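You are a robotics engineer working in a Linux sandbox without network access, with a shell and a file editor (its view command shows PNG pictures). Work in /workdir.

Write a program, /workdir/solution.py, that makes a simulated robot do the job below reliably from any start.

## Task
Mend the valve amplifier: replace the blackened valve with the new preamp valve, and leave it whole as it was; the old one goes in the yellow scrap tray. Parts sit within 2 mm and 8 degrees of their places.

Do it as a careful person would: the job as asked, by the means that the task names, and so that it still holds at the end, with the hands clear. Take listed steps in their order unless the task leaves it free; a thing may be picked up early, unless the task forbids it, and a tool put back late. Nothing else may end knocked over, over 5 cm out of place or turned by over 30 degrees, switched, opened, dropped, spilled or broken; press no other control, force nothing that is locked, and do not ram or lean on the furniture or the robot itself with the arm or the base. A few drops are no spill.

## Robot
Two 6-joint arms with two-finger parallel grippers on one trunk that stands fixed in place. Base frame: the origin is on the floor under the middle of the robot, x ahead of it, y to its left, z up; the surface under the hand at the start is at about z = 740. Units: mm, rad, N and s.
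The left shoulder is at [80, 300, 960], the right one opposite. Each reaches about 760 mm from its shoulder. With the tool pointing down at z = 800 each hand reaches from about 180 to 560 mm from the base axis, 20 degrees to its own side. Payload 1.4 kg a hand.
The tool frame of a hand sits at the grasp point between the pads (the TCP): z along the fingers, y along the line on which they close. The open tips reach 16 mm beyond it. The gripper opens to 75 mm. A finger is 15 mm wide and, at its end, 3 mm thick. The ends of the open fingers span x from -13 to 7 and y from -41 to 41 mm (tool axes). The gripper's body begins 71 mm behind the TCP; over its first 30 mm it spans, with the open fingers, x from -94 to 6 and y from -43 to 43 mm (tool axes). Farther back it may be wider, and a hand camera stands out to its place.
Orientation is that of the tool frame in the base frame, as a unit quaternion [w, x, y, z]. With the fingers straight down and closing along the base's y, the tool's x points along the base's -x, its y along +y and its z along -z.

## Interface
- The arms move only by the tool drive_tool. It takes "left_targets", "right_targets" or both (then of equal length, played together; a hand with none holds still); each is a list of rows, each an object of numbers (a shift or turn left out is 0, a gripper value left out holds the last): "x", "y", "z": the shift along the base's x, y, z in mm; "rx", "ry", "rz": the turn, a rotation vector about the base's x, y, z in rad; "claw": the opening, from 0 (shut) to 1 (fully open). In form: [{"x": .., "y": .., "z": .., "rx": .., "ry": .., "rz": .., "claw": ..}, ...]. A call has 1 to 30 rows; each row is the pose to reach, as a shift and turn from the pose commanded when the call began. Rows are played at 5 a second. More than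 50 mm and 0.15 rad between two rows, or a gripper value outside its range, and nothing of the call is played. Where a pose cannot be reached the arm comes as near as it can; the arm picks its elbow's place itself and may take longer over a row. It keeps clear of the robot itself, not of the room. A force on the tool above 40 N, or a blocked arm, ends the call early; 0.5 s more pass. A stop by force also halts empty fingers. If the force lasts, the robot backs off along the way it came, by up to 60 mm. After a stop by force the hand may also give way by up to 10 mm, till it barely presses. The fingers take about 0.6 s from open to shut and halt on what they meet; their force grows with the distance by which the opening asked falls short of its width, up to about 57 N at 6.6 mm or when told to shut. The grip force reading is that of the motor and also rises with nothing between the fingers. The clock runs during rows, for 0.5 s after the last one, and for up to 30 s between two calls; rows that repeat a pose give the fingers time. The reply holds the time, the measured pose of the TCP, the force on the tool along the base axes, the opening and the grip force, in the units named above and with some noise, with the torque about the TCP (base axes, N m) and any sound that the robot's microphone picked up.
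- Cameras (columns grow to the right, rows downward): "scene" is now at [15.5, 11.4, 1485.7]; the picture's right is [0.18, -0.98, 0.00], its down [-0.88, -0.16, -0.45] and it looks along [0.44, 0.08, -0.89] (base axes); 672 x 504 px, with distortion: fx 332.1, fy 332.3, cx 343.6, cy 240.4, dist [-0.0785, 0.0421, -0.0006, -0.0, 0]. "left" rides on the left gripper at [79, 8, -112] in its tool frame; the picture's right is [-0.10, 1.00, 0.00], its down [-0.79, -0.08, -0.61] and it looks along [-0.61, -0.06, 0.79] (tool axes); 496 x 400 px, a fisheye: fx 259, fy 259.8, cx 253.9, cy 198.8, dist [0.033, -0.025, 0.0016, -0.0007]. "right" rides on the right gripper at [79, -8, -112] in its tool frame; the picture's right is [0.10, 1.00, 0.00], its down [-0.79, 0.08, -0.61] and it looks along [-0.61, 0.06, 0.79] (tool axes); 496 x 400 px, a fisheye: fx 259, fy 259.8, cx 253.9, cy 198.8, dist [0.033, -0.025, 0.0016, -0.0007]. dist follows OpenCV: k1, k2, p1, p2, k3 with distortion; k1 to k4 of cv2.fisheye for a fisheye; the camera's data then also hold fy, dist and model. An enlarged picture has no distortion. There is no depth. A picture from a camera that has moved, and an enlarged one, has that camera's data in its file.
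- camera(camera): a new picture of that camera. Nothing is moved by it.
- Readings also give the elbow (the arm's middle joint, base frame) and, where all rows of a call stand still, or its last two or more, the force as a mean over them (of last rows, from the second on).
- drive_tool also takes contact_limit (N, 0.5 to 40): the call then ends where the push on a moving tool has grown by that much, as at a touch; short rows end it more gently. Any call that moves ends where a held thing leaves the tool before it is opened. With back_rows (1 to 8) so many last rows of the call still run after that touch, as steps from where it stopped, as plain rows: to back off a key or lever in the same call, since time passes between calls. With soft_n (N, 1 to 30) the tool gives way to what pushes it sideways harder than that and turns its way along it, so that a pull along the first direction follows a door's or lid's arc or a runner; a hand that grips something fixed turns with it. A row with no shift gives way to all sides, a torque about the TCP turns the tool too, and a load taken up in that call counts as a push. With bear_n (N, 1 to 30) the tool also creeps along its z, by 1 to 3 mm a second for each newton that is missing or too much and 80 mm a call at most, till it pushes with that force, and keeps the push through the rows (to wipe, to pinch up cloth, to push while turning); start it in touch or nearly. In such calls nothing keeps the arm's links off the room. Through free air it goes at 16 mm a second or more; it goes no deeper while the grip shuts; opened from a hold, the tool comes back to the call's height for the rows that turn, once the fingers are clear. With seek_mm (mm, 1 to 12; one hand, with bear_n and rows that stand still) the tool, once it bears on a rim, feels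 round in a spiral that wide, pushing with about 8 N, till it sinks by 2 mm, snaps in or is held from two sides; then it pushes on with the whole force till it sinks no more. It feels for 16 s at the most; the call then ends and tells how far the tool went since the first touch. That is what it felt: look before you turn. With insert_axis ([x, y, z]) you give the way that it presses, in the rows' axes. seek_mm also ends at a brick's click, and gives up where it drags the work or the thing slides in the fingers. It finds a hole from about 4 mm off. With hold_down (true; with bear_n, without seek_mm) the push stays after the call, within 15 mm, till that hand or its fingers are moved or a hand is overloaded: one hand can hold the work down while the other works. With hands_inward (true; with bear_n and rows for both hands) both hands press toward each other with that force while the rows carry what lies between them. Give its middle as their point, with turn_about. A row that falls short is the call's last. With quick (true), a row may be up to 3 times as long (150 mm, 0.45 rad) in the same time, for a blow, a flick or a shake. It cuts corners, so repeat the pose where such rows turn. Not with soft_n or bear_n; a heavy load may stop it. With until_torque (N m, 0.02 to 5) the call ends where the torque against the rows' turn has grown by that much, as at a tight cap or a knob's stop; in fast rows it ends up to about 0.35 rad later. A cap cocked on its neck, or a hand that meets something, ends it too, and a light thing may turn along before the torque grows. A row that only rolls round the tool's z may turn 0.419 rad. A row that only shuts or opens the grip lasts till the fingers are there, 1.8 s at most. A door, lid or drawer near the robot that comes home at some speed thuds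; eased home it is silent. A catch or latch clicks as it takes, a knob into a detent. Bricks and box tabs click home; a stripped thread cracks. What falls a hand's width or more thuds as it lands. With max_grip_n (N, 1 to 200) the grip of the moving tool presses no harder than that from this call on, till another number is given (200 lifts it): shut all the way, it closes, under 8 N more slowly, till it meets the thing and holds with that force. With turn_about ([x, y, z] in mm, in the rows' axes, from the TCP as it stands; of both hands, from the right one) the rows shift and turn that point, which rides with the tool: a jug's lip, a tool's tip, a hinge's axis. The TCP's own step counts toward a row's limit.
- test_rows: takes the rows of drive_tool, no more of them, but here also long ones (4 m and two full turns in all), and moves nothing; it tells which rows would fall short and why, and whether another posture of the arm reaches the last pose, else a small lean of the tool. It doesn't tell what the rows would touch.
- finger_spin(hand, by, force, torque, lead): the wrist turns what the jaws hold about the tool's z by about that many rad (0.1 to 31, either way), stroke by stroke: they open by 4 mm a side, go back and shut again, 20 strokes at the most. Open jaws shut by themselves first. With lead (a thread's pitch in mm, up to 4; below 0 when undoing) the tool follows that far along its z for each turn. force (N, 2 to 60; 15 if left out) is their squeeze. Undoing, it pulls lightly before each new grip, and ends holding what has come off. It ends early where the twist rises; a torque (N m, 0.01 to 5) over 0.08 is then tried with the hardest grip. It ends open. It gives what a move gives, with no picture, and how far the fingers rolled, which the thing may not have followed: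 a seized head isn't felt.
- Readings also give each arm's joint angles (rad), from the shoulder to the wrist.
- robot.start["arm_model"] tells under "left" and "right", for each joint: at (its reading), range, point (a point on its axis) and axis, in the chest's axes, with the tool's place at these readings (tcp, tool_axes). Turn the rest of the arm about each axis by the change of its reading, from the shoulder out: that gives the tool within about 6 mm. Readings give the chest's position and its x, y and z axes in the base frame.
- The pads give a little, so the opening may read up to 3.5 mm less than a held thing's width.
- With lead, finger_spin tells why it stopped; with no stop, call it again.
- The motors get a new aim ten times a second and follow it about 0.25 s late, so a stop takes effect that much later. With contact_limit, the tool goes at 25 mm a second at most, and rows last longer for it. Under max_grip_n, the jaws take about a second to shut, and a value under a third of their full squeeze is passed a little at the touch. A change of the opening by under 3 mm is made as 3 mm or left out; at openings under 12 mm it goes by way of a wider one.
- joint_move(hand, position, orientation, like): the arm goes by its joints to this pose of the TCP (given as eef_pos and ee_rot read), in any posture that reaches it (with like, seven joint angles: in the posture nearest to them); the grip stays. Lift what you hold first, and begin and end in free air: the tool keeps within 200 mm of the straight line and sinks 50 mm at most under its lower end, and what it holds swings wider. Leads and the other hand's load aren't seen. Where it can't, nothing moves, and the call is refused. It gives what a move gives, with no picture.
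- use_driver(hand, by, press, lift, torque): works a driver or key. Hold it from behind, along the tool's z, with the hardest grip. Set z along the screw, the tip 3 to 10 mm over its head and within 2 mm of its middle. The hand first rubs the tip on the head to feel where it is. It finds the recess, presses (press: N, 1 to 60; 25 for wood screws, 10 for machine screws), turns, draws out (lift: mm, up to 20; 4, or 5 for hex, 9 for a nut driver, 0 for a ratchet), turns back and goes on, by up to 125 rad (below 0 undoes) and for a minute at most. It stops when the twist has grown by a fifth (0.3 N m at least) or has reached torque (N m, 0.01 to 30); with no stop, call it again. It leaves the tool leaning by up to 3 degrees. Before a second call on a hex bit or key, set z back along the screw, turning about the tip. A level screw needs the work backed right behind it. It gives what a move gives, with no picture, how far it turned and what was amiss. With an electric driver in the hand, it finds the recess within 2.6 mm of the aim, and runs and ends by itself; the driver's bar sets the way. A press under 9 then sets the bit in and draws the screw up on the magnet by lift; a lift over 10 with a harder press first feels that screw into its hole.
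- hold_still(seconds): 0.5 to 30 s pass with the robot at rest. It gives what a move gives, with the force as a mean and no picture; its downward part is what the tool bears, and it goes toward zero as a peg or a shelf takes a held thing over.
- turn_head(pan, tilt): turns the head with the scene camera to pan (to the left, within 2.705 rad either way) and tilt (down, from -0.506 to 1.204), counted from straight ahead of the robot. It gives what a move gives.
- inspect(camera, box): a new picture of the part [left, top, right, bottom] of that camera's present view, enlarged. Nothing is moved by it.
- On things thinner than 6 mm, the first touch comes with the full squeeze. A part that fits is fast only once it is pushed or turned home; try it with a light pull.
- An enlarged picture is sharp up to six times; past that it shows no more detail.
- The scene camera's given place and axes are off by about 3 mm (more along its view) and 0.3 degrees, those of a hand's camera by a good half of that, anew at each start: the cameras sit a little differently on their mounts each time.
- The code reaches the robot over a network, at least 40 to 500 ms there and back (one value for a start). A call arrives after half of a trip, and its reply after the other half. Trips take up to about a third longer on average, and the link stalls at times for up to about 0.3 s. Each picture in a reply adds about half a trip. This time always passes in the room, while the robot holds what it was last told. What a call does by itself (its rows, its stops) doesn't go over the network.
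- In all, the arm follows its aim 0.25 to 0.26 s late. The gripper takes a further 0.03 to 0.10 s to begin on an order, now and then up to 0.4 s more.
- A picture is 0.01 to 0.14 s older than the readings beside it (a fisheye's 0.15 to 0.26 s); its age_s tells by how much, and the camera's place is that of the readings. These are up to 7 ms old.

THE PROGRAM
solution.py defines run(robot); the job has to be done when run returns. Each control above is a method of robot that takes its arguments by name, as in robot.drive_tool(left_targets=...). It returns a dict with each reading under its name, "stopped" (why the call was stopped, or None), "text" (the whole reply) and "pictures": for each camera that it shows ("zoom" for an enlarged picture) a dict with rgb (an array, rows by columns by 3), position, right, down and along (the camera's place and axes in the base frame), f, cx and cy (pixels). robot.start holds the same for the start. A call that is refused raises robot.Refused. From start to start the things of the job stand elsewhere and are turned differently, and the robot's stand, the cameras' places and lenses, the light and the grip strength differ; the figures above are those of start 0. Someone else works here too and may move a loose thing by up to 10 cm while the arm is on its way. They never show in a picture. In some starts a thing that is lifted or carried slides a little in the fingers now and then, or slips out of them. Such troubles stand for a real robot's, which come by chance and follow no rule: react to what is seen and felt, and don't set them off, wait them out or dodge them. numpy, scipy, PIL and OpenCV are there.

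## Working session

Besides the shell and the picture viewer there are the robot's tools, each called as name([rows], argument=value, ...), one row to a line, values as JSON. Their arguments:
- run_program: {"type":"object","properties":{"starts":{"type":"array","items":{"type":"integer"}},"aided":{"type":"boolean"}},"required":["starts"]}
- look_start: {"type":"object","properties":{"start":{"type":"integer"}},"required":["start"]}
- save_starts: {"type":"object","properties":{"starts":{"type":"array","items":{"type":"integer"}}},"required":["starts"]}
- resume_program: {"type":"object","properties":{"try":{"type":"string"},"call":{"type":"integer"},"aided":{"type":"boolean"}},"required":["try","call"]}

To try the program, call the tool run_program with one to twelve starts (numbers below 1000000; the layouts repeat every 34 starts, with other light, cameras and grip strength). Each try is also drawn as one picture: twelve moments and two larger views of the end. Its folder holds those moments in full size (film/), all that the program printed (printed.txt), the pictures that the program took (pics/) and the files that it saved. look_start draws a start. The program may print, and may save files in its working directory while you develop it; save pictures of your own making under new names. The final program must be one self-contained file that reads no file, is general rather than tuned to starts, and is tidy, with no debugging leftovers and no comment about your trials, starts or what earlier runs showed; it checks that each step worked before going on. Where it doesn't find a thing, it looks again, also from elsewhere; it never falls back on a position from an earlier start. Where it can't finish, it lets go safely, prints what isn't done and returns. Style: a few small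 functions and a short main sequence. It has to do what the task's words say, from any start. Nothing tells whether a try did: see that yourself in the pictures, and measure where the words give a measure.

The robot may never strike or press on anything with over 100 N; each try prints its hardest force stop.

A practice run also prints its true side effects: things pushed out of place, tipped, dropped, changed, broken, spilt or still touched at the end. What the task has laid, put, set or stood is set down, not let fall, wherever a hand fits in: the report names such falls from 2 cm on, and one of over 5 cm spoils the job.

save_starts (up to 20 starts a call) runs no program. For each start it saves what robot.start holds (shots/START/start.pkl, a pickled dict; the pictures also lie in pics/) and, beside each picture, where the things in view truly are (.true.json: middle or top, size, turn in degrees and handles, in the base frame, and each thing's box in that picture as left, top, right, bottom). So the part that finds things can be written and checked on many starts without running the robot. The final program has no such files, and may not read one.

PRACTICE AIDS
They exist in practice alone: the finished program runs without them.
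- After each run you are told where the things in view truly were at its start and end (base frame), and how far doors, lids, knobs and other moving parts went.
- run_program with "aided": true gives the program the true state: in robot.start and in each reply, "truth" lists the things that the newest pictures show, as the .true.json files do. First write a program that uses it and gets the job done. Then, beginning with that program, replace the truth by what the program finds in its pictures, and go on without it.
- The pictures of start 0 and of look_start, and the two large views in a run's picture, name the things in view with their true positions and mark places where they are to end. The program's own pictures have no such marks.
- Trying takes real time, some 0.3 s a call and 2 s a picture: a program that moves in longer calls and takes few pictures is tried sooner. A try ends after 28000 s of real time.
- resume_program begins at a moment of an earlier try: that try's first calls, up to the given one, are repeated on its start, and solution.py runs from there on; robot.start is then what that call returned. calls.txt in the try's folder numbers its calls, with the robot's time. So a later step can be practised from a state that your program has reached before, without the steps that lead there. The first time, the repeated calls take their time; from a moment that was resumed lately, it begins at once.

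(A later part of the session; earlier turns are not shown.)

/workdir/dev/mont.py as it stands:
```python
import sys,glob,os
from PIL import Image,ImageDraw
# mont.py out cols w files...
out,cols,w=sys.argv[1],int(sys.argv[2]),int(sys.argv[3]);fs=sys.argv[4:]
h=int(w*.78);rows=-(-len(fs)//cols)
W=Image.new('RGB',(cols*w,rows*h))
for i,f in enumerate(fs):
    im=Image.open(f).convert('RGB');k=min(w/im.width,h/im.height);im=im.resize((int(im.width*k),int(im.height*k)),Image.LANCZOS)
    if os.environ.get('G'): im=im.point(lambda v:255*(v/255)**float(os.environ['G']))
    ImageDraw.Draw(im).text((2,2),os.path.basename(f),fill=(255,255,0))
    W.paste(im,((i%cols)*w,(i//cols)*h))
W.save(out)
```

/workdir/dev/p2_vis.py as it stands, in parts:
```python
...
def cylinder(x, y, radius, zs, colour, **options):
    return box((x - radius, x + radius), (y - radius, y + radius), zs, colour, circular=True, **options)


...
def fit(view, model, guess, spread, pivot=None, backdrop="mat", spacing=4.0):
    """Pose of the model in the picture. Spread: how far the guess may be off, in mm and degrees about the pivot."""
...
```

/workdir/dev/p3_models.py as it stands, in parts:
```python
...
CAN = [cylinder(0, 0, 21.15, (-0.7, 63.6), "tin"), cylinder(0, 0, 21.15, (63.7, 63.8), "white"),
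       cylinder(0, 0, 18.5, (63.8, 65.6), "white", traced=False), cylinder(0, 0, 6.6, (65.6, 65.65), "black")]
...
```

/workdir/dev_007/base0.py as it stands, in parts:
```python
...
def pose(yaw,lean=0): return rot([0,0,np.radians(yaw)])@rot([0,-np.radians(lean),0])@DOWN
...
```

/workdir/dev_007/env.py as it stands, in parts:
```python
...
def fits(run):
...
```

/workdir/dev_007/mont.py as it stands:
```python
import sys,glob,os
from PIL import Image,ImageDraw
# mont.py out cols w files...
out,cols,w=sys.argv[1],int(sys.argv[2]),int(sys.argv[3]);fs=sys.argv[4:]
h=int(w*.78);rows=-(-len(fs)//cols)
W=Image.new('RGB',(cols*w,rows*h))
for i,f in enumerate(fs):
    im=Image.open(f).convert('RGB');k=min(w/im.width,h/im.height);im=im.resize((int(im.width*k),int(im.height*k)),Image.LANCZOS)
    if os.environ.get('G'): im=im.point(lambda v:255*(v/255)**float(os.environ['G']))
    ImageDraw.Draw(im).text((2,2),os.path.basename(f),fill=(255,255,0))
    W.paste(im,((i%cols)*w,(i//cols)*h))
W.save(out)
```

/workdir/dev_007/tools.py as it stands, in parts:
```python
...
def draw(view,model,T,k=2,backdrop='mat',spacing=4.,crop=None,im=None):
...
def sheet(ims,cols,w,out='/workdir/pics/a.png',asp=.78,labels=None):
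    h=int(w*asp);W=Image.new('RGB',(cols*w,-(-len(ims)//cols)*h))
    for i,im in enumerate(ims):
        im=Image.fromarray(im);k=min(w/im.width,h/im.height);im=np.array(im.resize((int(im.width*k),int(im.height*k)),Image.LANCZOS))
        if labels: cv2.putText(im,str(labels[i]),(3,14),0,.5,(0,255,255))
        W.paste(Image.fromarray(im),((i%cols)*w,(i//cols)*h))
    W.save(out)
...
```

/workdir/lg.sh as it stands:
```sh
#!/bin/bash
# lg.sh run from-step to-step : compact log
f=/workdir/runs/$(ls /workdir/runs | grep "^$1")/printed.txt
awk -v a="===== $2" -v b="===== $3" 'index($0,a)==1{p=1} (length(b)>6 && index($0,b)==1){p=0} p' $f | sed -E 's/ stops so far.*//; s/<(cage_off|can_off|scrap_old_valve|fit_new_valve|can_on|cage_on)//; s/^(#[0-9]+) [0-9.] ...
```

```bash
cd /workdir && cat dev/p5_job.py dev/pz_debug.py; cat dev/env.py dev/show.py
```

```text
# ---------------------------------------------------------------- looking

Part = namedtuple("Part", "name model grip width opening squeeze")
CAGE_PART = Part("cage", CAGE, grip(114, -90, 45), 14, 50, 200)
CAN_PART = Part("shield can", CAN, grip(48, -5, 22), 41, 60, 30)
OLD_VALVE = Part("blackened valve", SOOTY_VALVE, grip(45, 18, 55), 28, 44, 30)
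NEW_VALVE = Part("new valve", VALVE, grip(41, -10, 22), 28, 56, 35)


class Bench:
    """What is known of the things on the table."""

    def __init__(self, robot):
        self.robot, self.left, self.right = robot, Arm(robot, "left"), Arm(robot, "right")
        self.amp = self.wide = self.cage = self.can = None
        self.on_amp = CAGE

    def scene(self):
        self.wide = View(self.robot.camera(camera="scene")["pictures"]["scene"])
        return self.wide

    def close_up(self, at, size):
        return enlarged(self.robot, "scene", self.wide, at, size)

    def on_table(self, x, y):
        return self.amp @ shift(x, y, -DECK_HEIGHT)

    def level(self, height):
        return self.amp[2, 3] + height

    def hand_view(self, arm, must=False):
        view = arm.look()
        if not arm.anchor(view, CHASSIS + self.on_amp, self.amp) and must:
            raise Trouble(f"the {arm.side} hand's camera does not make out the amplifier")
        return view


def sure(found, name, least=0.6):
    if found.share < least:
        raise Trouble(f"the {name} is not to be seen where it was looked for")
    return found.pose


def see(bench, arm, name, model, T):
    """Pose of a loose thing before the hand."""
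    view = bench.hand_view(arm)
    spread = np.hypot(arm.doubt, (4, 4, 0, 0, 0, 3))
    return sure(fit(view, model + arm.in_the_way(T), T, spread, arm.tool[:3, 3]), name)


def see_load(bench, arm):
    """Measure anew how the held part sits in the fingers, over the amplifier."""
    T, model, spacing = arm.load, arm.part.model, 4
    if arm.part is CAGE_PART:
        view = bench.close_up(apply(T, (0, 0, 40)), 340)
        model, backdrop = model + placed(CHASSIS, inv(T) @ bench.amp, traced=False), "mat"
    else:
        view, backdrop, spacing = bench.hand_view(arm, must=True), "red", 1.5
        T = arm.load
        if arm.part is NEW_VALVE:
            view = arm.look(apply(T, (0, 0, 25)), 100)
    model = model + placed(gripper(arm.width), inv(arm.held))
    found = fit(view, model, T, (3, 3, 3, 2.5, 2.5, 3), arm.tool[:3, 3], backdrop, spacing)
    arm.held = inv(arm.tool) @ sure(found, arm.part.name, 0.5)


# ---------------------------------------------------------------- handling

def park(arm):
    side = 1 if arm.side == "left" else -1
    target = shift(270, side * 420) @ grip(950, 0, 22)
    if np.linalg.norm(gap(arm.tool, target)[:3]) > 30:
        arm.travel(target, 950)


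def take(bench, arm, part, T, height, look):
    """Grip the part at pose T; `look` gives that pose anew as the hand comes nearer."""
    arm.travel(shift(z=60) @ T @ part.grip, height, part.opening)
    for above, within in ((25, 3), (0, 1.5)):
        T = look(T)
        arm.settle(shift(z=above) @ T @ part.grip, within)
    arm.set_opening(0, max_grip_n=part.squeeze)
    if abs(arm.width - part.width) > 3.5:
        arm.set_opening(part.opening)
        raise Trouble(f"the fingers did not close on the {part.name}")
    T = look(T)
    arm.part, arm.held = part, inv(arm.tool) @ T


def take_off(bench, arm, part, T, height, rise):
    take(bench, arm, part, T, height, lambda T: bench.hand_view(arm, must=True) and T)
    lift(arm, rise)


def lift(arm, rise):
    start = arm.tool
    for z in (8, 16, 30, rise):
        arm.move(shift(z=z) @ start, 4 if z <= 30 else 10)


def lower(arm, goal):
    """Let the held part down toward its goal pose in short steps until it bears; gives the height that is left."""
    free = 12
    for _ in range(40):
        before = arm.load[2, 3]
        step = 0.4 * gap(arm.tool, goal @ inv(arm.held))
        step[2] = -3
        arm.drive(step, 2)
        if arm.push > free + 5 or arm.load[2, 3] < goal[2, 3] - 8:
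            break
        if before - arm.load[2, 3] > 2.2:
            free = min(12, arm.push + 1)
    return arm.load[2, 3] - goal[2, 3]


def press(arm):
    """Push the held part down until it is heard to snap home."""
    for _ in range(12):
        if arm.snapped or arm.push > 34:
            break
        arm.drive(np.r_[0, 0, -2.5, 0, 0, 0], 2, rest=2)
    return arm.snapped


def seat(bench, arm, goal, above, snaps):
    """Bring the held part down into its place; where it catches, lift it a little, look and aim anew."""
    for tries in range(10):
        aim = goal @ spin(Z, 137 * tries) @ shift(0.25 * tries) @ spin(Z, -137 * tries + 0.5 * tries * (-1) ** tries)
        see_load(bench, arm)
        arm.settle(shift(z=above) @ aim @ inv(arm.held), 1.3)
        arm.snapped = False
        left = lower(arm, aim)
        if left < 4 and (not snaps or press(arm)):
            return
        above = max(left, 0) + 8
        arm.settle(shift(z=above) @ aim @ inv(arm.held), 3, 4)
    raise Trouble(f"the {arm.part.name} does not go home")


def let_go(arm, rise=70):
    if arm.push > 6:
        arm.drive(np.r_[0, 0, arm.push / 2.5, 0, 0, 0], 3)
    opening, arm.part = arm.part.opening, None
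    arm.set_opening(opening)
    arm.move(shift(z=rise) @ arm.tool, 10)


def set_down(arm, spot):
    arm.move(shift(z=45) @ spot @ inv(arm.held), 15)
    arm.settle(shift(z=18) @ spot @ inv(arm.held), 4)
    if lower(arm, spot) > 14:
        raise Trouble(f"something is under the {arm.part.name}")
    let_go(arm)


# ---------------------------------------------------------------- the job

def find_amplifier(bench):
    park(bench.left), park(bench.right)
    eye = bench.robot.start["pictures"]["scene"]["position"]
    bench.robot.turn_head(pan=0.05, tilt=float(np.arctan2(eye[2] - 780, 430 - eye[0])))
    found = find(bench.scene(), CHASSIS + CAGE, shift(430, 30, 802), (170, 250), range(-30, 31, 6))
    view = bench.close_up(apply(sure(found, "amplifier"), (20, 0, 20)), 380)
    bench.amp = sure(fit(view, CHASSIS + CAGE, found.pose, (3, 3, 3, 0, 0, 1)), "amplifier")


def cage_off(bench):
    left = bench.left
    if not left.part:
        left.travel(shift(y=120, z=90) @ bench.amp @ CAGE_PART.grip, bench.level(170))
        bench.hand_view(left, must=True)
        take_off(bench, left, CAGE_PART, bench.amp, bench.level(160), 100)
    bench.on_amp = DECK + placed(CAN, SOCKET)
    left.move(bench.amp @ shift(-135, -60, 100) @ inv(left.held), 15)
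    bench.cage = bench.on_table(-135, -170)
    set_down(left, bench.cage)


def can_off(bench):
    left = bench.left
    if not left.part:
        take_off(bench, left, CAN_PART, bench.amp @ SOCKET, bench.level(130), 75)
    bench.on_amp = DECK + placed(SOOTY_VALVE, SOCKET)
    bench.can = bench.on_table(-115, 110) @ spin(Z, -70)
    left.travel(shift(z=100) @ bench.can @ inv(left.held), bench.level(120))
    bench.hand_view(left)
    set_down(left, bench.can)


def scrap_old_valve(bench):
    right = bench.right
    park(bench.left), park(right)
    tray = sure(find(bench.scene(), TRAY, bench.on_table(60, -270), (180, 180), range(-90, 90, 10)), "tray")
    if not right.part:
        right.travel(bench.amp @ shift(-20, -20) @ grip(140, 18, 35), bench.level(140))
        bench.hand_view(right, must=True)
        take_off(bench, right, OLD_VALVE, bench.amp @ SOCKET, bench.level(130), 100)
    bench.on_amp = DECK + COLLAR
    right.move(shift(*tray[:3, 3]) @ grip(200, 10, 25))
    right.move(shift(*tray[:3, 3]) @ grip(120, 10, 15))
    tray = see(bench, right, "tray", TRAY, tray)
    T = shift(*tray[:3, 3]) @ spin(Z, 10)
    right.settle(T @ grip(62, 0, 15), 4)
    right.set_opening(0, max_grip_n=8)
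    for x, z in ((0, 52), (8, 44), (15, 35), (19, 27)):
        right.move(T @ shift(x) @ grip(z, 0, 15), 4)
    right.look()
    let_go(right, 100)
    park(right)


def fit_new_valve(bench):
    left, goal = bench.left, bench.amp @ SOCKET
    if not left.part:
        park(left)
        stand = sure(find(bench.scene(), STAND, bench.on_table(50, 260), (180, 180), range(-45, 45, 10)), "valve stand")
        model = VALVE + placed(STAND, inv(IN_STAND))
        take(bench, left, NEW_VALVE, stand @ IN_STAND, bench.level(125), lambda T: see(bench, left, "new valve", model, T))
        lift(left, 50)
    left.travel(shift(z=35) @ goal @ inv(left.held), bench.level(100))
    see_load(bench, left)
    left.settle(shift(z=24) @ goal @ inv(left.held), 2)
    seat(bench, left, goal, 20, snaps=True)
    bench.on_amp = DECK + placed(SOOTY_VALVE, SOCKET)
    let_go(left)


def can_on(bench):
    left, goal = bench.left, bench.amp @ SOCKET
    if not left.part:
        park(left)
        can = sure(find(bench.scene(), CAN, bench.can, (130, 130), spread=(5, 5, 0, 0, 0, 0)), "shield can")
        take(bench, left, CAN_PART, can, bench.level(125), lambda T: see(bench, left, "shield can", CAN, T))
        lift(left, 50)
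    left.travel(shift(z=78) @ goal @ inv(left.held), bench.level(125))
    see_load(bench, left)
    left.settle(shift(z=68) @ goal @ inv(left.held), 2)
    seat(bench, left, goal, 66, snaps=True)
    bench.on_amp = DECK + placed(CAN, SOCKET)
    let_go(left)


def cage_on(bench):
    left = bench.left
    if not left.part:
        park(left)
        cage = sure(find(bench.scene(), CAGE, bench.cage, (130, 130), range(-40, 41, 8)), "cage")
        take(bench, left, CAGE_PART, cage, bench.level(160), lambda T: see(bench, left, "cage", CAGE, T))
        lift(left, 60)
        left.move(bench.amp @ shift(-135, -60, 105) @ inv(left.held), 15)
    left.move(bench.amp @ shift(z=105) @ inv(left.held), 15)
    for above in (92, 40):
        see_load(bench, left)
        left.settle(shift(z=above) @ bench.amp @ inv(left.held), 2.5)
    seat(bench, left, bench.amp, 20, snaps=False)
    let_go(left)
    park(left)
    view = bench.close_up(apply(bench.amp, (20, 0, 20)), 380)
    fit(view, CAGE + placed(CHASSIS, np.eye(4), traced=False), bench.amp, (3, 3, 3, 1, 1, 1))


STEPS = [find_amplifier, cage_off, can_off, scrap_old_valve, fit_new_valve, can_on, cage_on]


def attempt(bench, step):
    for _ in range(3):
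        try:
            step(bench)
            return True
        except Trouble as trouble:
            print("TROUBLE", trouble)
            if "slipped" in str(trouble):
                for arm in (bench.left, bench.right):
                    arm.look(); arm.rise(960); park(arm)
                bench.scene()
                return False
            for arm in (bench.left, bench.right):
                arm.rise(950)
    return False


def run(robot):
    bench = Bench(robot)
    for step in STEPS:
        if not attempt(bench, step):
            break


# ---- development logging
import pickle, sys, time
np.set_printoptions(precision=1, suppress=True, linewidth=200)
STD = ("t:", "left_", "right_", "chest", "head pan", "left joints allow", "right joints allow")
NCALL = [0]
def s6(g): return np.r_[g[:3], g[3:] / DEG]
def p6(T): return np.r_[T[:3, 3], Rotation.from_matrix(T[:3, :3]).as_rotvec() / DEG]
def where():
    f = sys._getframe(2); names = []
    while f and f.f_code.co_name != "run" and len(names) < 6:
        names.append(f.f_code.co_name); f = f.f_back
    return "<".join(n for n in names if n not in ("<genexpr>", "<lambda>", "f", "attempt", "hand_view"))
_drive = Arm.drive
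def drive(self, step, count=1, rest=1, opening=None, **o):
    before = self.read
    try: _drive(self, step, count, rest, opening, **o)
    finally:
        r = self.reply
        extra = [l for l in r["text"].split("\n") if not l.startswith(STD + ("stops so far",))]
        print(f"#{NCALL[0]} {r['t']} {self.side[0]} {where()} tool", self.tool[:3, 3], "cmd", s6(step), "short", s6(step - gap(before, self.read)), "F", np.array(r[self.side + "_force"]), "w", self.width, r[self.side + "_grip_force"], *extra, *(["STOPPED", r["stopped"]] if r["stopped"] else []))
Arm.drive = drive
_fit = fit
NF = [0]
def fit(view, model, guess, spread, pivot=None, backdrop="mat", spacing=4.0):
    r = _fit(view, model, guess, spread, pivot, backdrop, spacing)
    NF[0] += 1
    print(f"   fit{NF[0]} {where()} pose", p6(r.pose), "d", s6(gap(guess, r.pose)), f"share {r.share:.2f} n {r.count}")
    if not hasattr(view, "tag"):
        view.tag = NF[0]
        cv2.imwrite(f"view{view.tag}.png", np.clip(view.rgb[..., ::-1] * 0.75, 0, 255).astype(np.uint8))
    d = {k: v for k, v in view.__dict__.items() if k not in ("rgb",)}
    with open("fits.pkl", "ab") as f:
        pickle.dump((NF[0], where(), d, [tuple(s) for s in model], guess, spread, pivot, backdrop, spacing, tuple(r)), f)
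    return r
class Counting:
    def __init__(s, robot): s.r = robot; s.start = robot.start; s.Refused = robot.Refused
    def __getattr__(s, k):
        f = getattr(s.r, k)
        def g(**kw):
            NCALL[0] += 1
            r = f(**kw)
            if "truth" in r and r.get("pictures"):
                now = {t['name']: f"{t['name'].replace('valve','').split()[0]} {[int(v) for v in t['centre']]} {t['yaw']+90:.0f} {t['tilt']}" for t in r["truth"] if "centre" in t}
                new = [v for n, v in now.items() if SEEN.get(n) != v]; SEEN.update(now)
                if new: print("      truth", "; ".join(new))
            if k != "drive_tool" and "heard" in r["text"]: print("      HEARD", [l for l in r["text"].split("\n") if "heard" in l])
            return r
        return g
SEEN = {}
import base64, zlib, copy
def dump(bench):
    def strip(o):
        d = {k: v for k, v in o.__dict__.items() if k not in ("robot", "reply", "left", "right")}
        if d.get("wide") is not None:
            d["wide"] = copy.copy(d["wide"]); d["wide"].rgb = None
        return d
    def enc(v):
        if isinstance(v, Solid): return ("Solid", tuple(v))
        if isinstance(v, Part): return ("Part", v.name)
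        if isinstance(v, View): return ("View", v.__dict__)
        if isinstance(v, list): return [enc(x) for x in v]
        if isinstance(v, dict): return {k: enc(x) for k, x in v.items()}
        return v
    return base64.b64encode(zlib.compress(pickle.dumps([enc(strip(o)) for o in (bench, bench.left, bench.right)]))).decode()
def undump(robot, text):
    def dec(v):
        if isinstance(v, tuple) and len(v) == 2 and isinstance(v[0], str):
            if v[0] == "Solid": return Solid(*v[1])
            if v[0] == "Part": return next(p for p in globals().values() if isinstance(p, Part) and p.name == v[1])
            if v[0] == "View":
                w = View.__new__(View); w.__dict__.update(v[1]); return w
        if isinstance(v, list): return [dec(x) for x in v]
        if isinstance(v, dict): return {k: dec(x) for k, x in v.items()}
        return v
    objs = [Bench.__new__(Bench), Arm.__new__(Arm), Arm.__new__(Arm)]
    for o, d in zip(objs, pickle.loads(zlib.decompress(base64.b64decode(text)))):
        o.__dict__.update(dec(d)); o.robot = robot
    objs[0].left, objs[0].right = objs[1:]
    return objs[0]
RESUME = None
def logged(step):
    def f(bench):
        print("=====", step.__name__, "after call", NCALL[0])
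        with open("states.txt", "a") as o: o.write(f"{step.__name__} {NCALL[0]} {dump(bench)}\n")
        return step(bench)
    f.__name__ = step.__name__; f.__doc__ = step.__doc__
    return f
STEPS = [logged(s) for s in STEPS]
_run = run
def run(robot):
    global STEPS, Bench
    robot = Counting(robot)
    if RESUME:
        NCALL[0] = RESUME[1]
        bench = undump(robot, RESUME[2]); Bench = lambda robot: bench
        STEPS = STEPS[[s.__name__ for s in STEPS].index(RESUME[0]):]
        if "EXPERIMENT" in globals(): return EXPERIMENT(bench)
    _run(robot)
    print(' ' * 3000)
for f in ('p1_geom','p2_vis','p3_models','tools','bundle'): exec(open(f'/workdir/dev/{f}.py').read())
def fits(run):
    out={}
    with open(f'/workdir/runs/{run}/fits.pkl','rb') as f:
        while True:
            try: n,w,d,model,guess,spread,pivot,backdrop,spacing,r=pickle.load(f)
            except EOFError: return out
            v=View.__new__(View);v.__dict__.update(d)
            v.rgb=cv2.imread(f'/workdir/runs/{run}/view{v.tag}.png')[...,::-1].astype(np.float32)/.75
            out[n]=dict(where=w,view=v,model=[Solid(*s) for s in model],guess=guess,spread=spread,pivot=pivot,backdrop=backdrop,spacing=spacing,fit=Fit(*r))
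exec(open('/workdir/dev/env.py').read())
# show.py run cols w n...
run=[d for d in os.listdir('/workdir/runs') if d.startswith(sys.argv[1])][0];F=fits(run);ns=[int(a) for a in sys.argv[4:]]
crop=int(os.environ.get('CROP',0)) or None
sheet([draw(F[n]['view'],F[n]['model'],F[n]['fit'].pose,2,F[n]['backdrop'],F[n]['spacing'],crop) for n in ns],int(sys.argv[2]),int(sys.argv[3]),labels=ns)
```

```bash
cd /workdir && ls runs | tail -20 && cat dev/tools.py && ./lg.sh 013_start1 can_on | cut -c1-220 | head -60
```

```text
001_start0
003_start0
004_start0
005_start0
006_start0
007_start0
008_start0
009_start0
010_start0
011_start0
012_start0
013_start1
013_start2
013_start4
013_start6
import json,pickle,sys,os,glob
from PIL import Image
np.set_printoptions(precision=2,suppress=True,linewidth=170)
def load(path):
    if not path.startswith('/'): path='/workdir/runs/'+path
    d=json.load(open(path.replace('.png','.json')));d['rgb']=np.array(Image.open(path).convert('RGB'));return d
def draw(view,model,T,k=2,backdrop='mat',spacing=4.,crop=None,im=None):
    if im is None: im=cv2.resize((255*np.clip(view.rgb/255,0,1)**.75).astype(np.uint8),None,fx=k,fy=k,interpolation=cv2.INTER_CUBIC)
    e=visible_edges(view,model,T,backdrop,spacing)
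    if len(e.points):
        f,w=nearest_edges(view,e,2)
        for p,a,b in zip(e.pixels,f,w):
            cv2.circle(im,tuple(np.rint(((p+.5)*k-.5)*16).astype(int)),int(8*k+4),(0,255,0) if b>.2 and abs(a)<1.2 else (255,255,0) if b>.2 else (255,0,255),-1,cv2.LINE_AA,4)
    if crop:
        lo=np.maximum(e.pixels.min(0)-crop,0)*k;hi=(e.pixels.max(0)+crop)*k;im=im[int(lo[1]):int(hi[1]),int(lo[0]):int(hi[0])]
    return im
def sheet(ims,cols,w,out='/workdir/pics/a.png',asp=.78,labels=None):
    h=int(w*asp);W=Image.new('RGB',(cols*w,-(-len(ims)//cols)*h))
    for i,im in enumerate(ims):
        im=Image.fromarray(im);k=min(w/im.width,h/im.height);im=np.array(im.resize((int(im.width*k),int(im.height*k)),Image.LANCZOS))
        if labels: cv2.putText(im,str(labels[i]),(3,14),0,.5,(0,255,255))
        W.paste(Image.fromarray(im),((i%cols)*w,(i//cols)*h))
    W.save(out)
def show6(g): return np.r_[g[:3],g[3:]/DEG]
===== can_on after call 137
#138 l move<rise<travel<park [378.9 147.6 951.4] cmd [0. 0. 31.2] short [-0.6 -0.1 -1.4] F [-0.1 0.5 -2.2] w 55.6 0.0
#139 l move<travel<park [268.3 424.5 951.7] cmd [-108.9 272.4 -1.4] short [1.7 -4.5 -1.7] F [-0.3 -0.1 -1.2] w 55.6 0.1
 truth preamp [377, 150, 824] 0 0
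 fit35 find [263.5 187.8 743.9 0. 0. -70.1] d [-2.3 -1.2 0. 0. 0. 0. ] share 1.00 n 54
#141 l move<travel<take [261.6 185.4 928.6] cmd [-4.8 -236.7 -20.8] short [1.9 2.4 2.3] F [-2.8 1. -0.8] w 59.8 0.0
#142 l move<travel<take [263.5 188.9 853.3] cmd [1.9 2.4 -76.7] short [-0. -1.1 -1.4] F [0.8 -0.7 1. ] w 59.8 0.1
 fit36 anchor<see<take [374.6 80.8 805.4 -0.1 -0.5 -0. ] d [-1. 1.9 -0.4 -0.1 -0.5 0.1] share 0.79 n 251
 fit37 see<take [263.3 180.2 739.8 0. 0.1 -70. ] d [-0.2 -7.7 -4.1 0.1 0.1 0.1] share 0.57 n 24
TROUBLE the shield can is not to be seen where it was looked for
#144 l move<rise [268.4 184.6 948. ] cmd [0. 0. 95.1] short [-3.3 2.4 2.] F [0. 1.2 -1.7] w 59.8 0.0
===== can_on after call 144
#145 l move<travel<park [265.5 417.8 950.7] cmd [1.6 235.4 2.] short [4.5 2.2 -0.7] F [0.6 -0.4 0.7] w 59.8 0.1
 fit38 find [263.4 187.9 743.9 0. 0. -70.1] d [-2.3 -1.1 0. 0. 0. 0. ] share 1.00 n 54
#147 l move<travel<take [263.3 191.5 930.3] cmd [-2.1 -229.9 -19.8] short [0.1 -3.6 0.6] F [-2.3 0.2 -2.3] w 59.8 0.1
#148 l move<travel<take [264.2 187.4 854.8] cmd [0.1 -3.6 -78.4] short [-0.8 0.5 -2.9] F [0.9 0.3 1.8] w 59.8 0.0
 fit39 anchor<see<take [375.5 77.1 807.4 -0.1 -0. -0.3] d [-0.2 -1.7 1.6 -0.1 -0. -0.3] share 0.80 n 261
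 fit40 see<take [263.7 180.8 741.2 0. -0.2 -70.1] d [0.2 -7.1 -2.7 -0.1 -0.1 0. ] share 0.51 n 21
TROUBLE the shield can is not to be seen where it was looked for
#150 l move<rise [267.6 188.2 946.2] cmd [0. 0. 96.4] short [-3.7 0.3 3.8] F [-0.2 -0.6 -2. ] w 59.8 0.1
===== can_on after call 150
#151 l move<travel<park [266.5 415.4 951.3] cmd [2.4 231.8 3.8] short [3.5 4.6 -1.3] F [0.4 -0.9 -0.5] w 59.8 0.0
 fit41 find [263.4 187.8 743.9 0. 0. -70.1] d [-2.3 -1.2 0. 0. 0. 0. ] share 1.00 n 54
#153 l move<travel<take [261.6 193.2 930.1] cmd [-3. -227.6 -20.4] short [1.9 -5.4 0.8] F [-1.9 0.7 -0.9] w 59.8 0.1
#154 l move<travel<take [266.7 187.6 852.1] cmd [1.9 -5.4 -78.2] short [-3.2 0.2 -0.2] F [1.2 1.1 1.7] w 59.8 0.1
 fit42 anchor<see<take [374.2 78.5 804.3 0.2 0.1 -0.2] d [-1.4 -0.3 -1.5 0.2 0.1 -0.1] share 0.78 n 245
 fit43 see<take [263.4 179.9 739.8 0.1 -0. -69.8] d [-0. -7.9 -4. 0.1 -0.1 0.3] share 0.60 n 25
TROUBLE the shield can is not to be seen where it was looked for
#156 l move<rise [269.5 186.3 950.4] cmd [0. 0. 97.] short [-1.8 1.6 -0.4] F [0.8 -1.3 -1.4] w 59.8 0.1
 
```

View /workdir/start0/pics/000_scene.png

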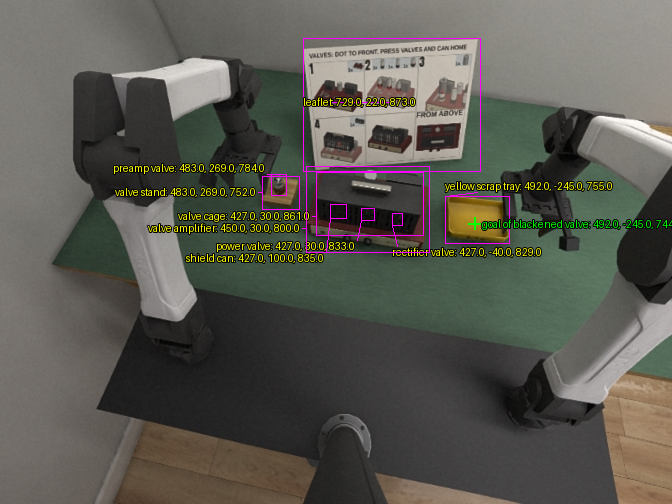

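```bash
cd /workdir && grep -n "see<take" runs/013_start4/printed.txt | cut -c1-200; cat > dev/t1.py <<'E'
exec(open('/workdir/dev/env.py').read())
CAN2=[cylinder(0, 0, 21.15, (-0.7, 63.6), "tin"), cylinder(0, 0, 18.5, (65.5, 65.6), "white"), cylinder(0, 0, 6.6, (65.6, 65.65), "black")]
ims=[]
for run,ns in (('013_start1',(37,40,43)),('013_start4',None)):
    F=fits(run)
    ns=ns or [n for n,f in F.items() if f['where'].startswith('see<take<can_on')]
    for n in ns:
        f=F[n]; m=CAN2+[s for s in f['model'][4:]]
        r=fit(f['view'],m,f['guess'],f['spread'],f['pivot'],spacing=2.5)
        print(run,n,r.pose[:3,3],r.share,r.count)
        ims.append(draw(f['view'],m,r.pose,5,'mat',2.5,30))
sheet(ims,3,450)
E
python3 dev/t1.py
```

```text
124:   fit25 anchor<see<take<fit_new_valve pose [475.   82.2 796.    0.8   0.1  -0.5] d [ 0.4  5.2 -4.1  0.8  0.1 -0.2] share 0.87 n 188
125:   fit26 see<take<fit_new_valve pose [525.6 317.9 763.6  -0.1   0.    4.1] d [-3.3  0.7  3.2 -0.1  0.  -0.5] share 0.93 n 122
127:   fit27 anchor<see<take<fit_new_valve pose [475.4  77.  799.6  -0.2  -0.4  -0. ] d [ 0.7  0.  -0.5 -0.2 -0.4  0.4] share 0.80 n 134
128:   fit28 see<take<fit_new_valve pose [526.3 318.3 764.2   0.1   0.2   3.8] d [ 0.7  0.4  0.6  0.2  0.1 -0.3] share 0.94 n 127
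132:   fit29 anchor<see<take<fit_new_valve pose [475.8  76.2 800.6   0.2   0.    0.1] d [ 1.2 -0.8  0.5  0.2  0.   0.4] share 0.81 n 127
133:   fit30 see<take<fit_new_valve pose [527.3 318.7 763.   -0.4  -0.    3.4] d [ 1.   0.4 -1.2 -0.5 -0.2 -0.4] share 0.84 n 110
175:   fit36 anchor<see<take<can_on pose [474.3  74.5 801.2  -0.4  -0.6  -0.3] d [-0.4 -2.5  1.1 -0.4 -0.6  0. ] share 0.86 n 269
176:   fit37 see<take<can_on pose [359.8 182.9 735.    0.1   0.1 -70.4] d [-0.5 -7.8 -3.1  0.1  0.  -0. ] share 0.38 n 16
184:   fit39 anchor<see<take<can_on pose [474.8  76.3 800.4   0.1  -0.   -0.4] d [ 0.1 -0.7  0.3  0.1 -0.  -0.1] share 0.84 n 280
185:   fit40 see<take<can_on pose [360.3 184.1 736.5   0.1  -0.2 -70.6] d [-0.  -6.5 -1.6 -0.  -0.2 -0.2] share 0.41 n 17
193:   fit42 anchor<see<take<can_on pose [474.   76.2 799.9  -0.1   0.1  -0.5] d [-0.6 -0.8 -0.3 -0.1  0.1 -0.2] share 0.85 n 279
194:   fit43 see<take<can_on pose [360.1 183.5 736.2  -0.   -0.2 -70.5] d [-0.2 -7.1 -2.  -0.1 -0.1 -0.1] share 0.39 n 16
013_start1 37 [261.48 190.29 748.17] 1.0 63
013_start1 40 [261.48 190.13 748.1 ] 1.0 64
013_start1 43 [261.38 190.48 748.27] 1.0 64
013_start4 37 [358.03 192.12 741.61] 1.0 64
013_start4 40 [358.02 192.2  741.59] 1.0 64
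013_start4 43 [358.02 192.11 741.66] 1.0 63
```

View /workdir/pics/a.png

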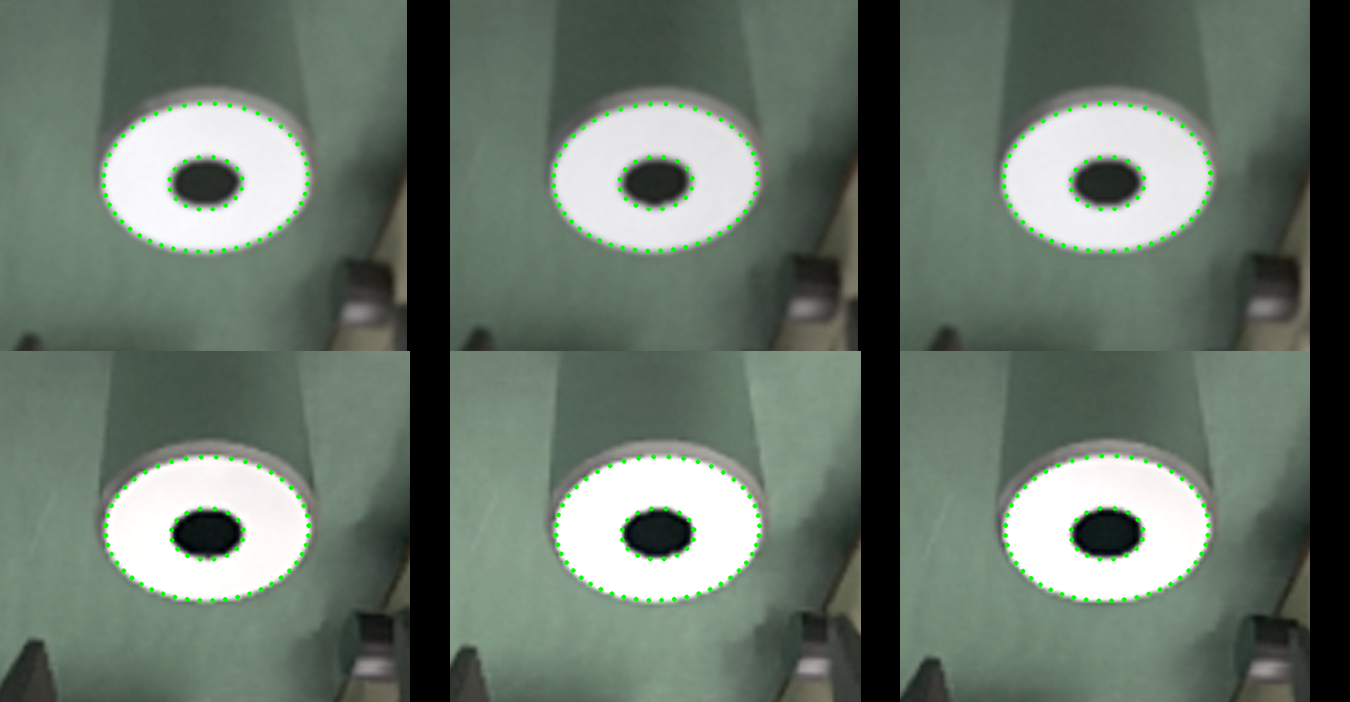

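```bash
cd /workdir && grep -n "can_on" runs/012_start0/printed.txt | grep fit | cut -c1-200; cat > dev/t1.py <<'E'
exec(open('/workdir/dev/env.py').read())
def mk(r,ring): return [cylinder(0, 0, 21.15, (-0.7, 63.7), "tin"), *([cylinder(0, 0, 21.15, (63.7, 63.8), ring)] if ring else []), cylinder(0, 0, r, (65.5, 65.6), "white"), cylinder(0, 0, 6.6, (65.6, 65.65), "black")]
for r0,ring in ((19.1,None),(19.1,'mica'),(19.1,'steel')):
  print(r0,ring)
  for run,ns in (('013_start1',(37,)),('013_start4',(37,))):
    F=fits(run)
    for n in ns:
        f=F[n]; m=mk(r0,ring)+[s for s in f['model'][4:]]
        r=fit(f['view'],m,f['guess'],f['spread'],f['pivot'],spacing=2.5)
        print(run,n,r.pose[:3,3]-f['guess'][:3,3],r.share,r.count)
F=fits('012_start0');ims=[]
for n,f in F.items():
    if f['where'].startswith('see_load') and 'can_on' in f['where']:
        rest=[s for s in f['model'] if not s.traced and s.colour[0]==42]
        out=[]
        for m in (CAN,mk(19.1,None),mk(19.1,'mica'),mk(19.1,'steel')):
            r=fit(f['view'],m+rest,f['guess'],f['spread'],f['pivot'],'red',1.5)
            out.append(f"{r.pose[:3,3]} {r.share:.2f}")
            if len(ims)<8: ims.append(draw(f['view'],m+rest,r.pose,5,'red',1.5,30))
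        print(n,*out)
sheet(ims,4,400)
E
python3 dev/t1.py
```

```text
187:   fit36 find<can_on pose [319.4 140.8 740.6   0.    0.  -69.9] d [-1.1  1.3  0.   0.   0.   0. ] share 1.00 n 51
190:   fit37 anchor<see<take<can_on pose [430.7  28.8 799.8   0.2   0.1  -0.3] d [ 0.  -1.  -2.8  0.2  0.1 -0.4] share 0.79 n 251
191:   fit38 see<take<can_on pose [318.1 137.4 738.7   0.    0.  -69.9] d [-1.3 -3.4 -1.9  0.   0.   0. ] share 0.69 n 34
194:   fit39 anchor<see<take<can_on pose [429.7  28.7 802.4  -0.2   0.2   0.1] d [-1.  -1.1 -0.1 -0.2  0.2 -0. ] share 0.68 n 188
195:   fit40 see<take<can_on pose [318.2 137.3 739.4   0.    0.  -69.9] d [ 0.1 -0.1  0.7  0.   0.   0. ] share 0.88 n 43
199:   fit41 anchor<see<take<can_on pose [431.5  29.2 802.2   0.    0.2   0.1] d [ 0.7 -0.6 -0.4  0.   0.2 -0. ] share 0.69 n 160
200:   fit42 see<take<can_on pose [316.5 137.8 740.6   0.    0.  -69.9] d [-1.7  0.6  1.2  0.   0.   0. ] share 0.84 n 37
209:   fit43 anchor<can_on pose [431.7  31.2 803.8   0.   -0.4   0.4] d [ 1.   1.5  1.3  0.  -0.4  0.3] share 0.92 n 260
210:   fit44 can_on pose [426.8  99.8 876.    0.4   0.8  -0.1] d [-0.7 -1.4 -0.7 -0.  -0.2  0. ] share 0.64 n 50
213:   fit45 anchor<can_on pose [431.5  31.1 803.    0.   -0.1   0.2] d [ 0.8  1.4  0.5  0.  -0.1  0.1] share 0.90 n 250
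214:   fit46 can_on pose [429.2  98.2 871.9  -0.1   0.3   0.2] d [ 0.4 -0.4  0.5 -0.3  0.   0. ] share 0.62 n 50
233:   fit47 anchor<can_on pose [429.1  27.9 801.4  -0.    0.1  -0.2] d [-1.7 -1.8 -1.1 -0.   0.1 -0.3] share 0.87 n 267
237:   fit48 anchor<can_on pose [431.3  29.1 805.3  -0.1  -0.1  -0. ] d [ 0.6 -0.6  2.7 -0.1 -0.1 -0.1] share 0.91 n 268
238:   fit49 can_on pose [432.9 100.6 862.6  -0.2  -0.4   0.3] d [ 0.3 -0.3  0.3 -0.2 -0.2  0. ] share 0.66 n 52
241:   fit50 anchor<can_on pose [430.3  29.8 801.8  -0.    0.    0.1] d [-0.4  0.  -0.7 -0.   0.  -0. ] share 0.92 n 249
242:   fit51 can_on pose [431.   99.2 874.   -0.1  -0.1  -0. ] d [ 0.   0.1 -0.7 -0.1 -0.1  0. ] share 0.65 n 51
266:   fit52 anchor<can_on pose [430.8  30.1 800.6   0.1   0.1   0.4] d [ 0.1  0.3 -1.9  0.1  0.1  0.3] share 0.76 n 244
270:   fit53 anchor<can_on pose [432.1  30.7 804.7  -0.1  -0.1   0.2] d [ 1.4  0.9  2.1 -0.1 -0.1  0.1] share 0.92 n 270
271:   fit54 can_on pose [431.2  98.7 864.2  -0.2  -0.   -0.2] d [ 0.3 -0.4  0.2 -0.2 -0.1  0. ] share 0.65 n 51
274:   fit55 anchor<can_on pose [429.7  28.9 802.6   0.    0.1  -0.1] d [-1.1 -0.8  0.   0.   0.1 -0.2] share 0.92 n 253
275:   fit56 can_on pose [430.6  98.9 872.7  -0.4  -0.1  -0.2] d [ 0.1 -0.2 -0.2 -0.2 -0.1  0. ] share 0.65 n 51
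296:   fit57 anchor<can_on pose [430.2  30.  800.2   0.1   0.1   0.2] d [-0.5  0.3 -2.3  0.1  0.1  0.1] share 0.88 n 272
19.1 None
013_start1 37 [-1.5   0.08  1.41] 1.0 66
013_start4 37 [-1.8  -1.04  0.66] 1.0 66
19.1 mica
013_start1 37 [-1.42 -0.59  0.91] 0.8058252427184466 83
013_start4 37 [-1.69 -1.61  0.27] 0.8543689320388349 88
19.1 steel
013_start1 37 [-1.38 -0.63  0.88] 0.7766990291262136 80
013_start4 37 [-1.7  -1.66  0.24] 0.8431372549019608 86Traceback (most recent call last):
    fh = fp.fileno()
         ^^^^^^^^^
AttributeError: '_idat' object has no attribute 'fileno'

During handling of the above exception, another exception occurred:

Traceback (most recent call last):
  File "/workdir/dev/t1.py", line 21, in <module>
    sheet(ims,4,400)
    ~~~~~^^^^^^^^^^^
  File "<string>", line 23, in sheet
ValueError: cannot write empty image
```

View /workdir/pics/a.png

```bash
cd /workdir && sed -i "s/if f\['where'\].startswith('see_load') and 'can_on' in f\['where'\]/if f['where']=='can_on'/" dev/t1.py && python3 dev/t1.py | tail -9
```

```text
19.1 steel
013_start1 37 [-1.38 -0.63  0.88] 0.7766990291262136 80
013_start4 37 [-1.7  -1.66  0.24] 0.8431372549019608 86
44 [424.14 100.76 876.92] 0.86 [424.01 100.75 877.17] 0.77 [424.02 100.76 877.19] 0.77 [424.02 100.76 877.2 ] 0.78
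46 [426.66  99.41 872.78] 0.78 [426.54  99.4  873.01] 0.70 [426.56  99.41 873.03] 0.70 [426.57  99.41 873.03] 0.70
49 [430.   102.08 863.65] 0.78 [429.88 102.08 863.88] 0.72 [429.89 102.08 863.91] 0.72 [429.9  102.08 863.91] 0.72
51 [427.63 100.82 875.21] 0.75 [427.52 100.81 875.4 ] 0.70 [427.52 100.82 875.45] 0.70 [427.52 100.82 875.44] 0.70
54 [427.98 100.4  865.41] 0.80 [427.86 100.4  865.65] 0.72 [427.87 100.41 865.68] 0.73 [427.87 100.41 865.68] 0.74
56 [426.83 100.9  874.06] 0.78 [426.73 100.89 874.23] 0.73 [426.73 100.91 874.28] 0.73 [426.73 100.9  874.27] 0.73
```

View /workdir/pics/a.png

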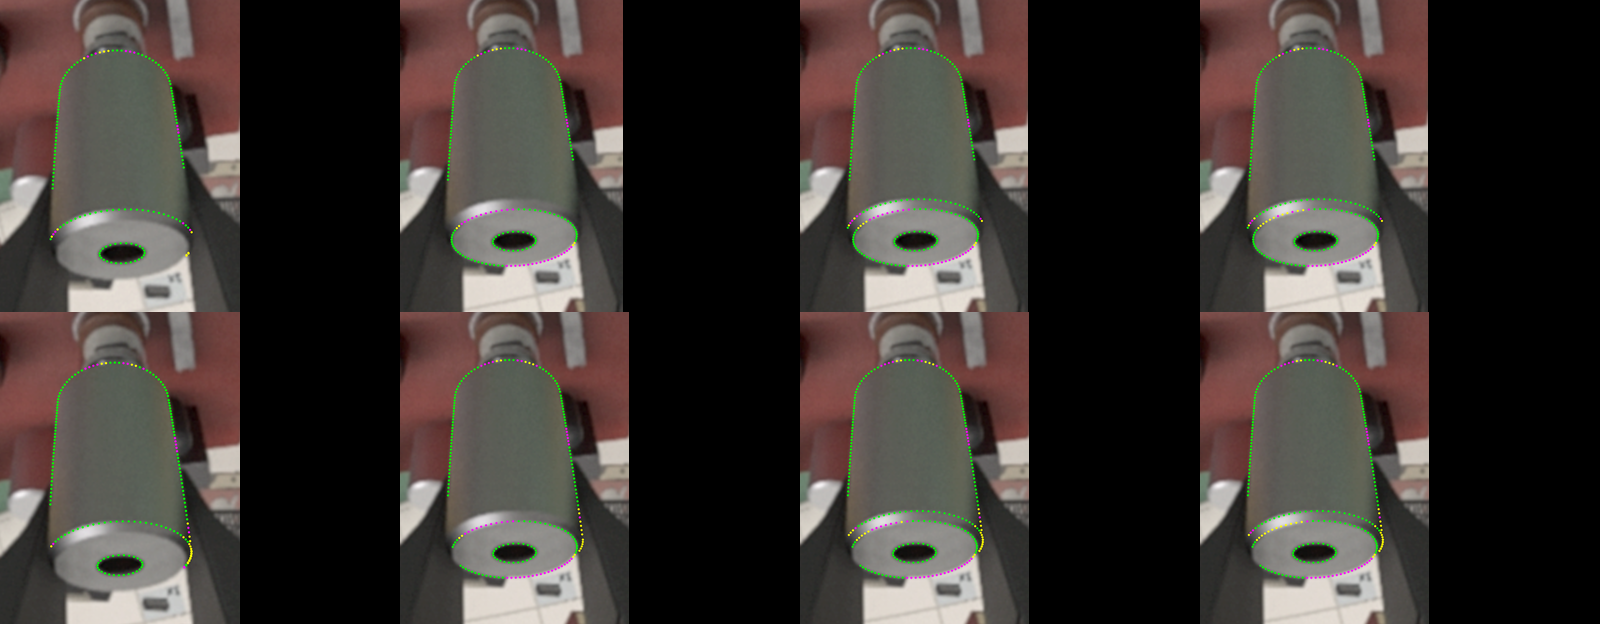

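```bash
cd /workdir && python3 - <<'E'
import re
s=open('dev/p3_models.py').read()
a=s.index('CAN = [');b=s.index('STAND =')
s=s[:a]+'''CAN = [cylinder(0, 0, 21.15, (-0.7, 63.7), "tin"), cylinder(0, 0, 19.1, (65.5, 65.6), "white"),
       cylinder(0, 0, 6.6, (65.6, 65.65), "black")]
'''+s[b:]
open('dev/p3_models.py','w').write(s)
E
./lg.sh 013_start2 cage_off | cut -c1-200 | tail -16;./lg.sh 013_start6 cage_off | cut -c1-200 | tail -16; ls runs/013_start2 runs/013_start2/pics; python3 dev/mont.py pics/a.png 2 672 $(ls runs/013_start2/pics/*scene.png | tail -1) $(ls runs/013_start6/pics/*scene.png | tail -1) $(ls runs/013_start2/pics/*left.png | tail -1) $(ls runs/013_start6/pics/*left.png | tail -1)
```

```text
#14 l move<settle<take<take_off [477.8 29.7 937. ] cmd [0.4 0.6 5.2] short [-2.5 0.7 -1.] F [-0.4 0.9 -0.8] w 49.9 0.0
 fit7 anchor<take<take_off [475.8 30. 797.7 -0.2 0. 0.2] d [0.6 -0.5 0.7 -0.2 0. 0. ] share 0.76 n 142
#16 l move<settle<take<take_off [474.3 31.8 915.1] cmd [-1.9 0.8 -25.3] short [1. -1.3 -4.1] F [0.5 -1.2 1.8] w 49.9 0.1
#17 l move<settle<take<take_off [475. 32.2 910.6] cmd [1. -1.3 -4.1] short [0.3 -1.7 0.4] F [-1. -0.3 0.6] w 49.9 0.0
#18 l move<settle<take<take_off [475.3 30.3 909.7] cmd [0.3 -1.7 0.4] short [-0. 0.2 1.3] F [2.9 -1.2 1.1] w 49.9 0.1
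#19 l set_opening<take<take_off [475.1 29.4 910.2] cmd [0. 0. 0.] short [0.2 0.9 -0.5] F [1.4 -1. 1.5] w 13.9 52.7
 truth cage [478, 30, 861] 0 0
 fit8 anchor<take<take_off [474.4 28.3 796.4 -0. 0.9 -0. ] d [-0.8 -2.1 -0.6 -0. 0.9 -0.2] share 0.78 n 137
#21 l move<lift<take_off [474.1 32. 914.7] cmd [0. 0. 8.] short [0.1 -0.6 4.1] F [-4.8 1.9 -5.8] w 13.9 53.2
#22 l move<lift<take_off [472.5 33.2 923.9] cmd [0.1 -0.6 12.1] short [1.7 -1.8 2.9] F [0.5 0.5 -5.7] w 13.9 53.2
#23 l move<lift<take_off [475.9 32.8 937.1] cmd [1.7 -1.8 16.9] short [-1.7 -1.4 3.7] F [-1.3 0.3 -5.9] w 13.9 52.8
#24 l move<lift<take_off [476.6 28.6 1020. ] cmd [-1.7 -1.4 73.7] short [-2.4 2.8 -9.2] F [0.3 -0.1 0. ] w 0.0 40.2 stopped in row 9 (left hand): the held thing left the tool; the commanded is now the
TROUBLE the cage slipped out of the left hand
 truth cage [490, 14, 865] 2 8
#26 l move<travel<park [271.2 417.9 950.3] cmd [-206.6 391.4 -70.] short [-1.2 2.1 -0.3] F [0.3 0.1 1.8] w 0.0 40.6
 
 fit6 anchor<take<take_off [376.9 -19.1 805.7 -0.1 -0.1 1.1] d [1.8 2.2 0.1 -0.1 -0.1 0.6] share 0.75 n 118
#13 l move<settle<take<take_off [376.6 -22.9 946.2] cmd [7.7 1.5 -36.8] short [-1.5 1.6 -1.7] F [0.4 0. 1.7] w 50.1 0.0
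 fit7 anchor<take<take_off [375.9 -21.9 804.8 -0.1 -0.1 0.4] d [0.8 -0.7 -0.8 -0.1 -0.1 -0.1] share 0.76 n 141
#15 l move<settle<take<take_off [375.1 -20.4 919.3] cmd [-0.9 1.2 -27.4] short [0. -0.9 0.3] F [-0.8 -0.3 1.8] w 50.1 0.0
#16 l set_opening<take<take_off [376. -20.2 917.8] cmd [0. 0. 0.] short [-0.9 -0.2 1.5] F [-3.7 1.5 0.1] w 13.7 54.1
 fit8 anchor<take<take_off [373.5 -21.3 805.2 0. 0.5 0.3] d [-1.6 -0.1 -0.4 0. 0.5 -0.2] share 0.74 n 127
#18 l move<lift<take_off [377. -20.2 921.5] cmd [0. 0. 8.] short [-0.3 0.2 4.7] F [-1.9 0.5 -5.4] w 13.7 53.9
#19 l move<lift<take_off [375.5 -18.3 931.8] cmd [-0.3 0.2 12.7] short [1.2 -1.7 2.4] F [3.9 -3.1 -4.1] w 13.7 54.1
#20 l move<lift<take_off [376.4 -17.8 945.1] cmd [1.2 -1.7 16.4] short [0.3 -2.2 3.1] F [0.2 0.2 -7.4] w 13.7 54.0
#21 l move<lift<take_off [378.4 -20.5 1017.9] cmd [0.3 -2.2 73.1] short [-1.7 0.5 0.3] F [-0.6 0.6 -7.3] w 13.7 53.7
#22 l move [238.4 -78. 1016.6] cmd [-136.2 -60.6 0.3] short [3.8 -3.1 1.6] F [3. -4.3 -2.3] w 13.7 54.1
#23 l move<set_down [244.3 -135.8 973.8] cmd [4.7 -113.1 -115.4] short [-1.2 -55.3 -72.6] F [0.2 1. -0.1] w 0.0 41.3 heard: thud stopped in row 6 (left hand): the held thing left the tool; the command
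TROUBLE the cage slipped out of the left hand
 truth cage [250, -88, 799] -5 0
#25 l move<travel<park [269.9 418. 948.1] cmd [25.7 555.8 -23.8] short [0.1 2. 1.9] F [-1.8 -2.7 -1.7] w 0.0 41.0
 
runs/013_start2:
calls.txt
film
film.png
fits.pkl
pics
printed.txt
solution.py
states.txt
view1.png
view4.png
view5.png
view6.png
view7.png
view8.png

runs/013_start2/pics:
000_left.json
000_left.png
000_right.json
000_right.png
000_scene.json
000_scene.png
007_scene.json
007_scene.png
008_zoom.json
008_zoom.png
012_left.json
012_left.png
014_left.json
014_left.png
018_left.json
018_left.png
024_left.json
024_left.png
030_left.json
030_left.png
033_right.json
033_right.png
034_scene.json
034_scene.png
```

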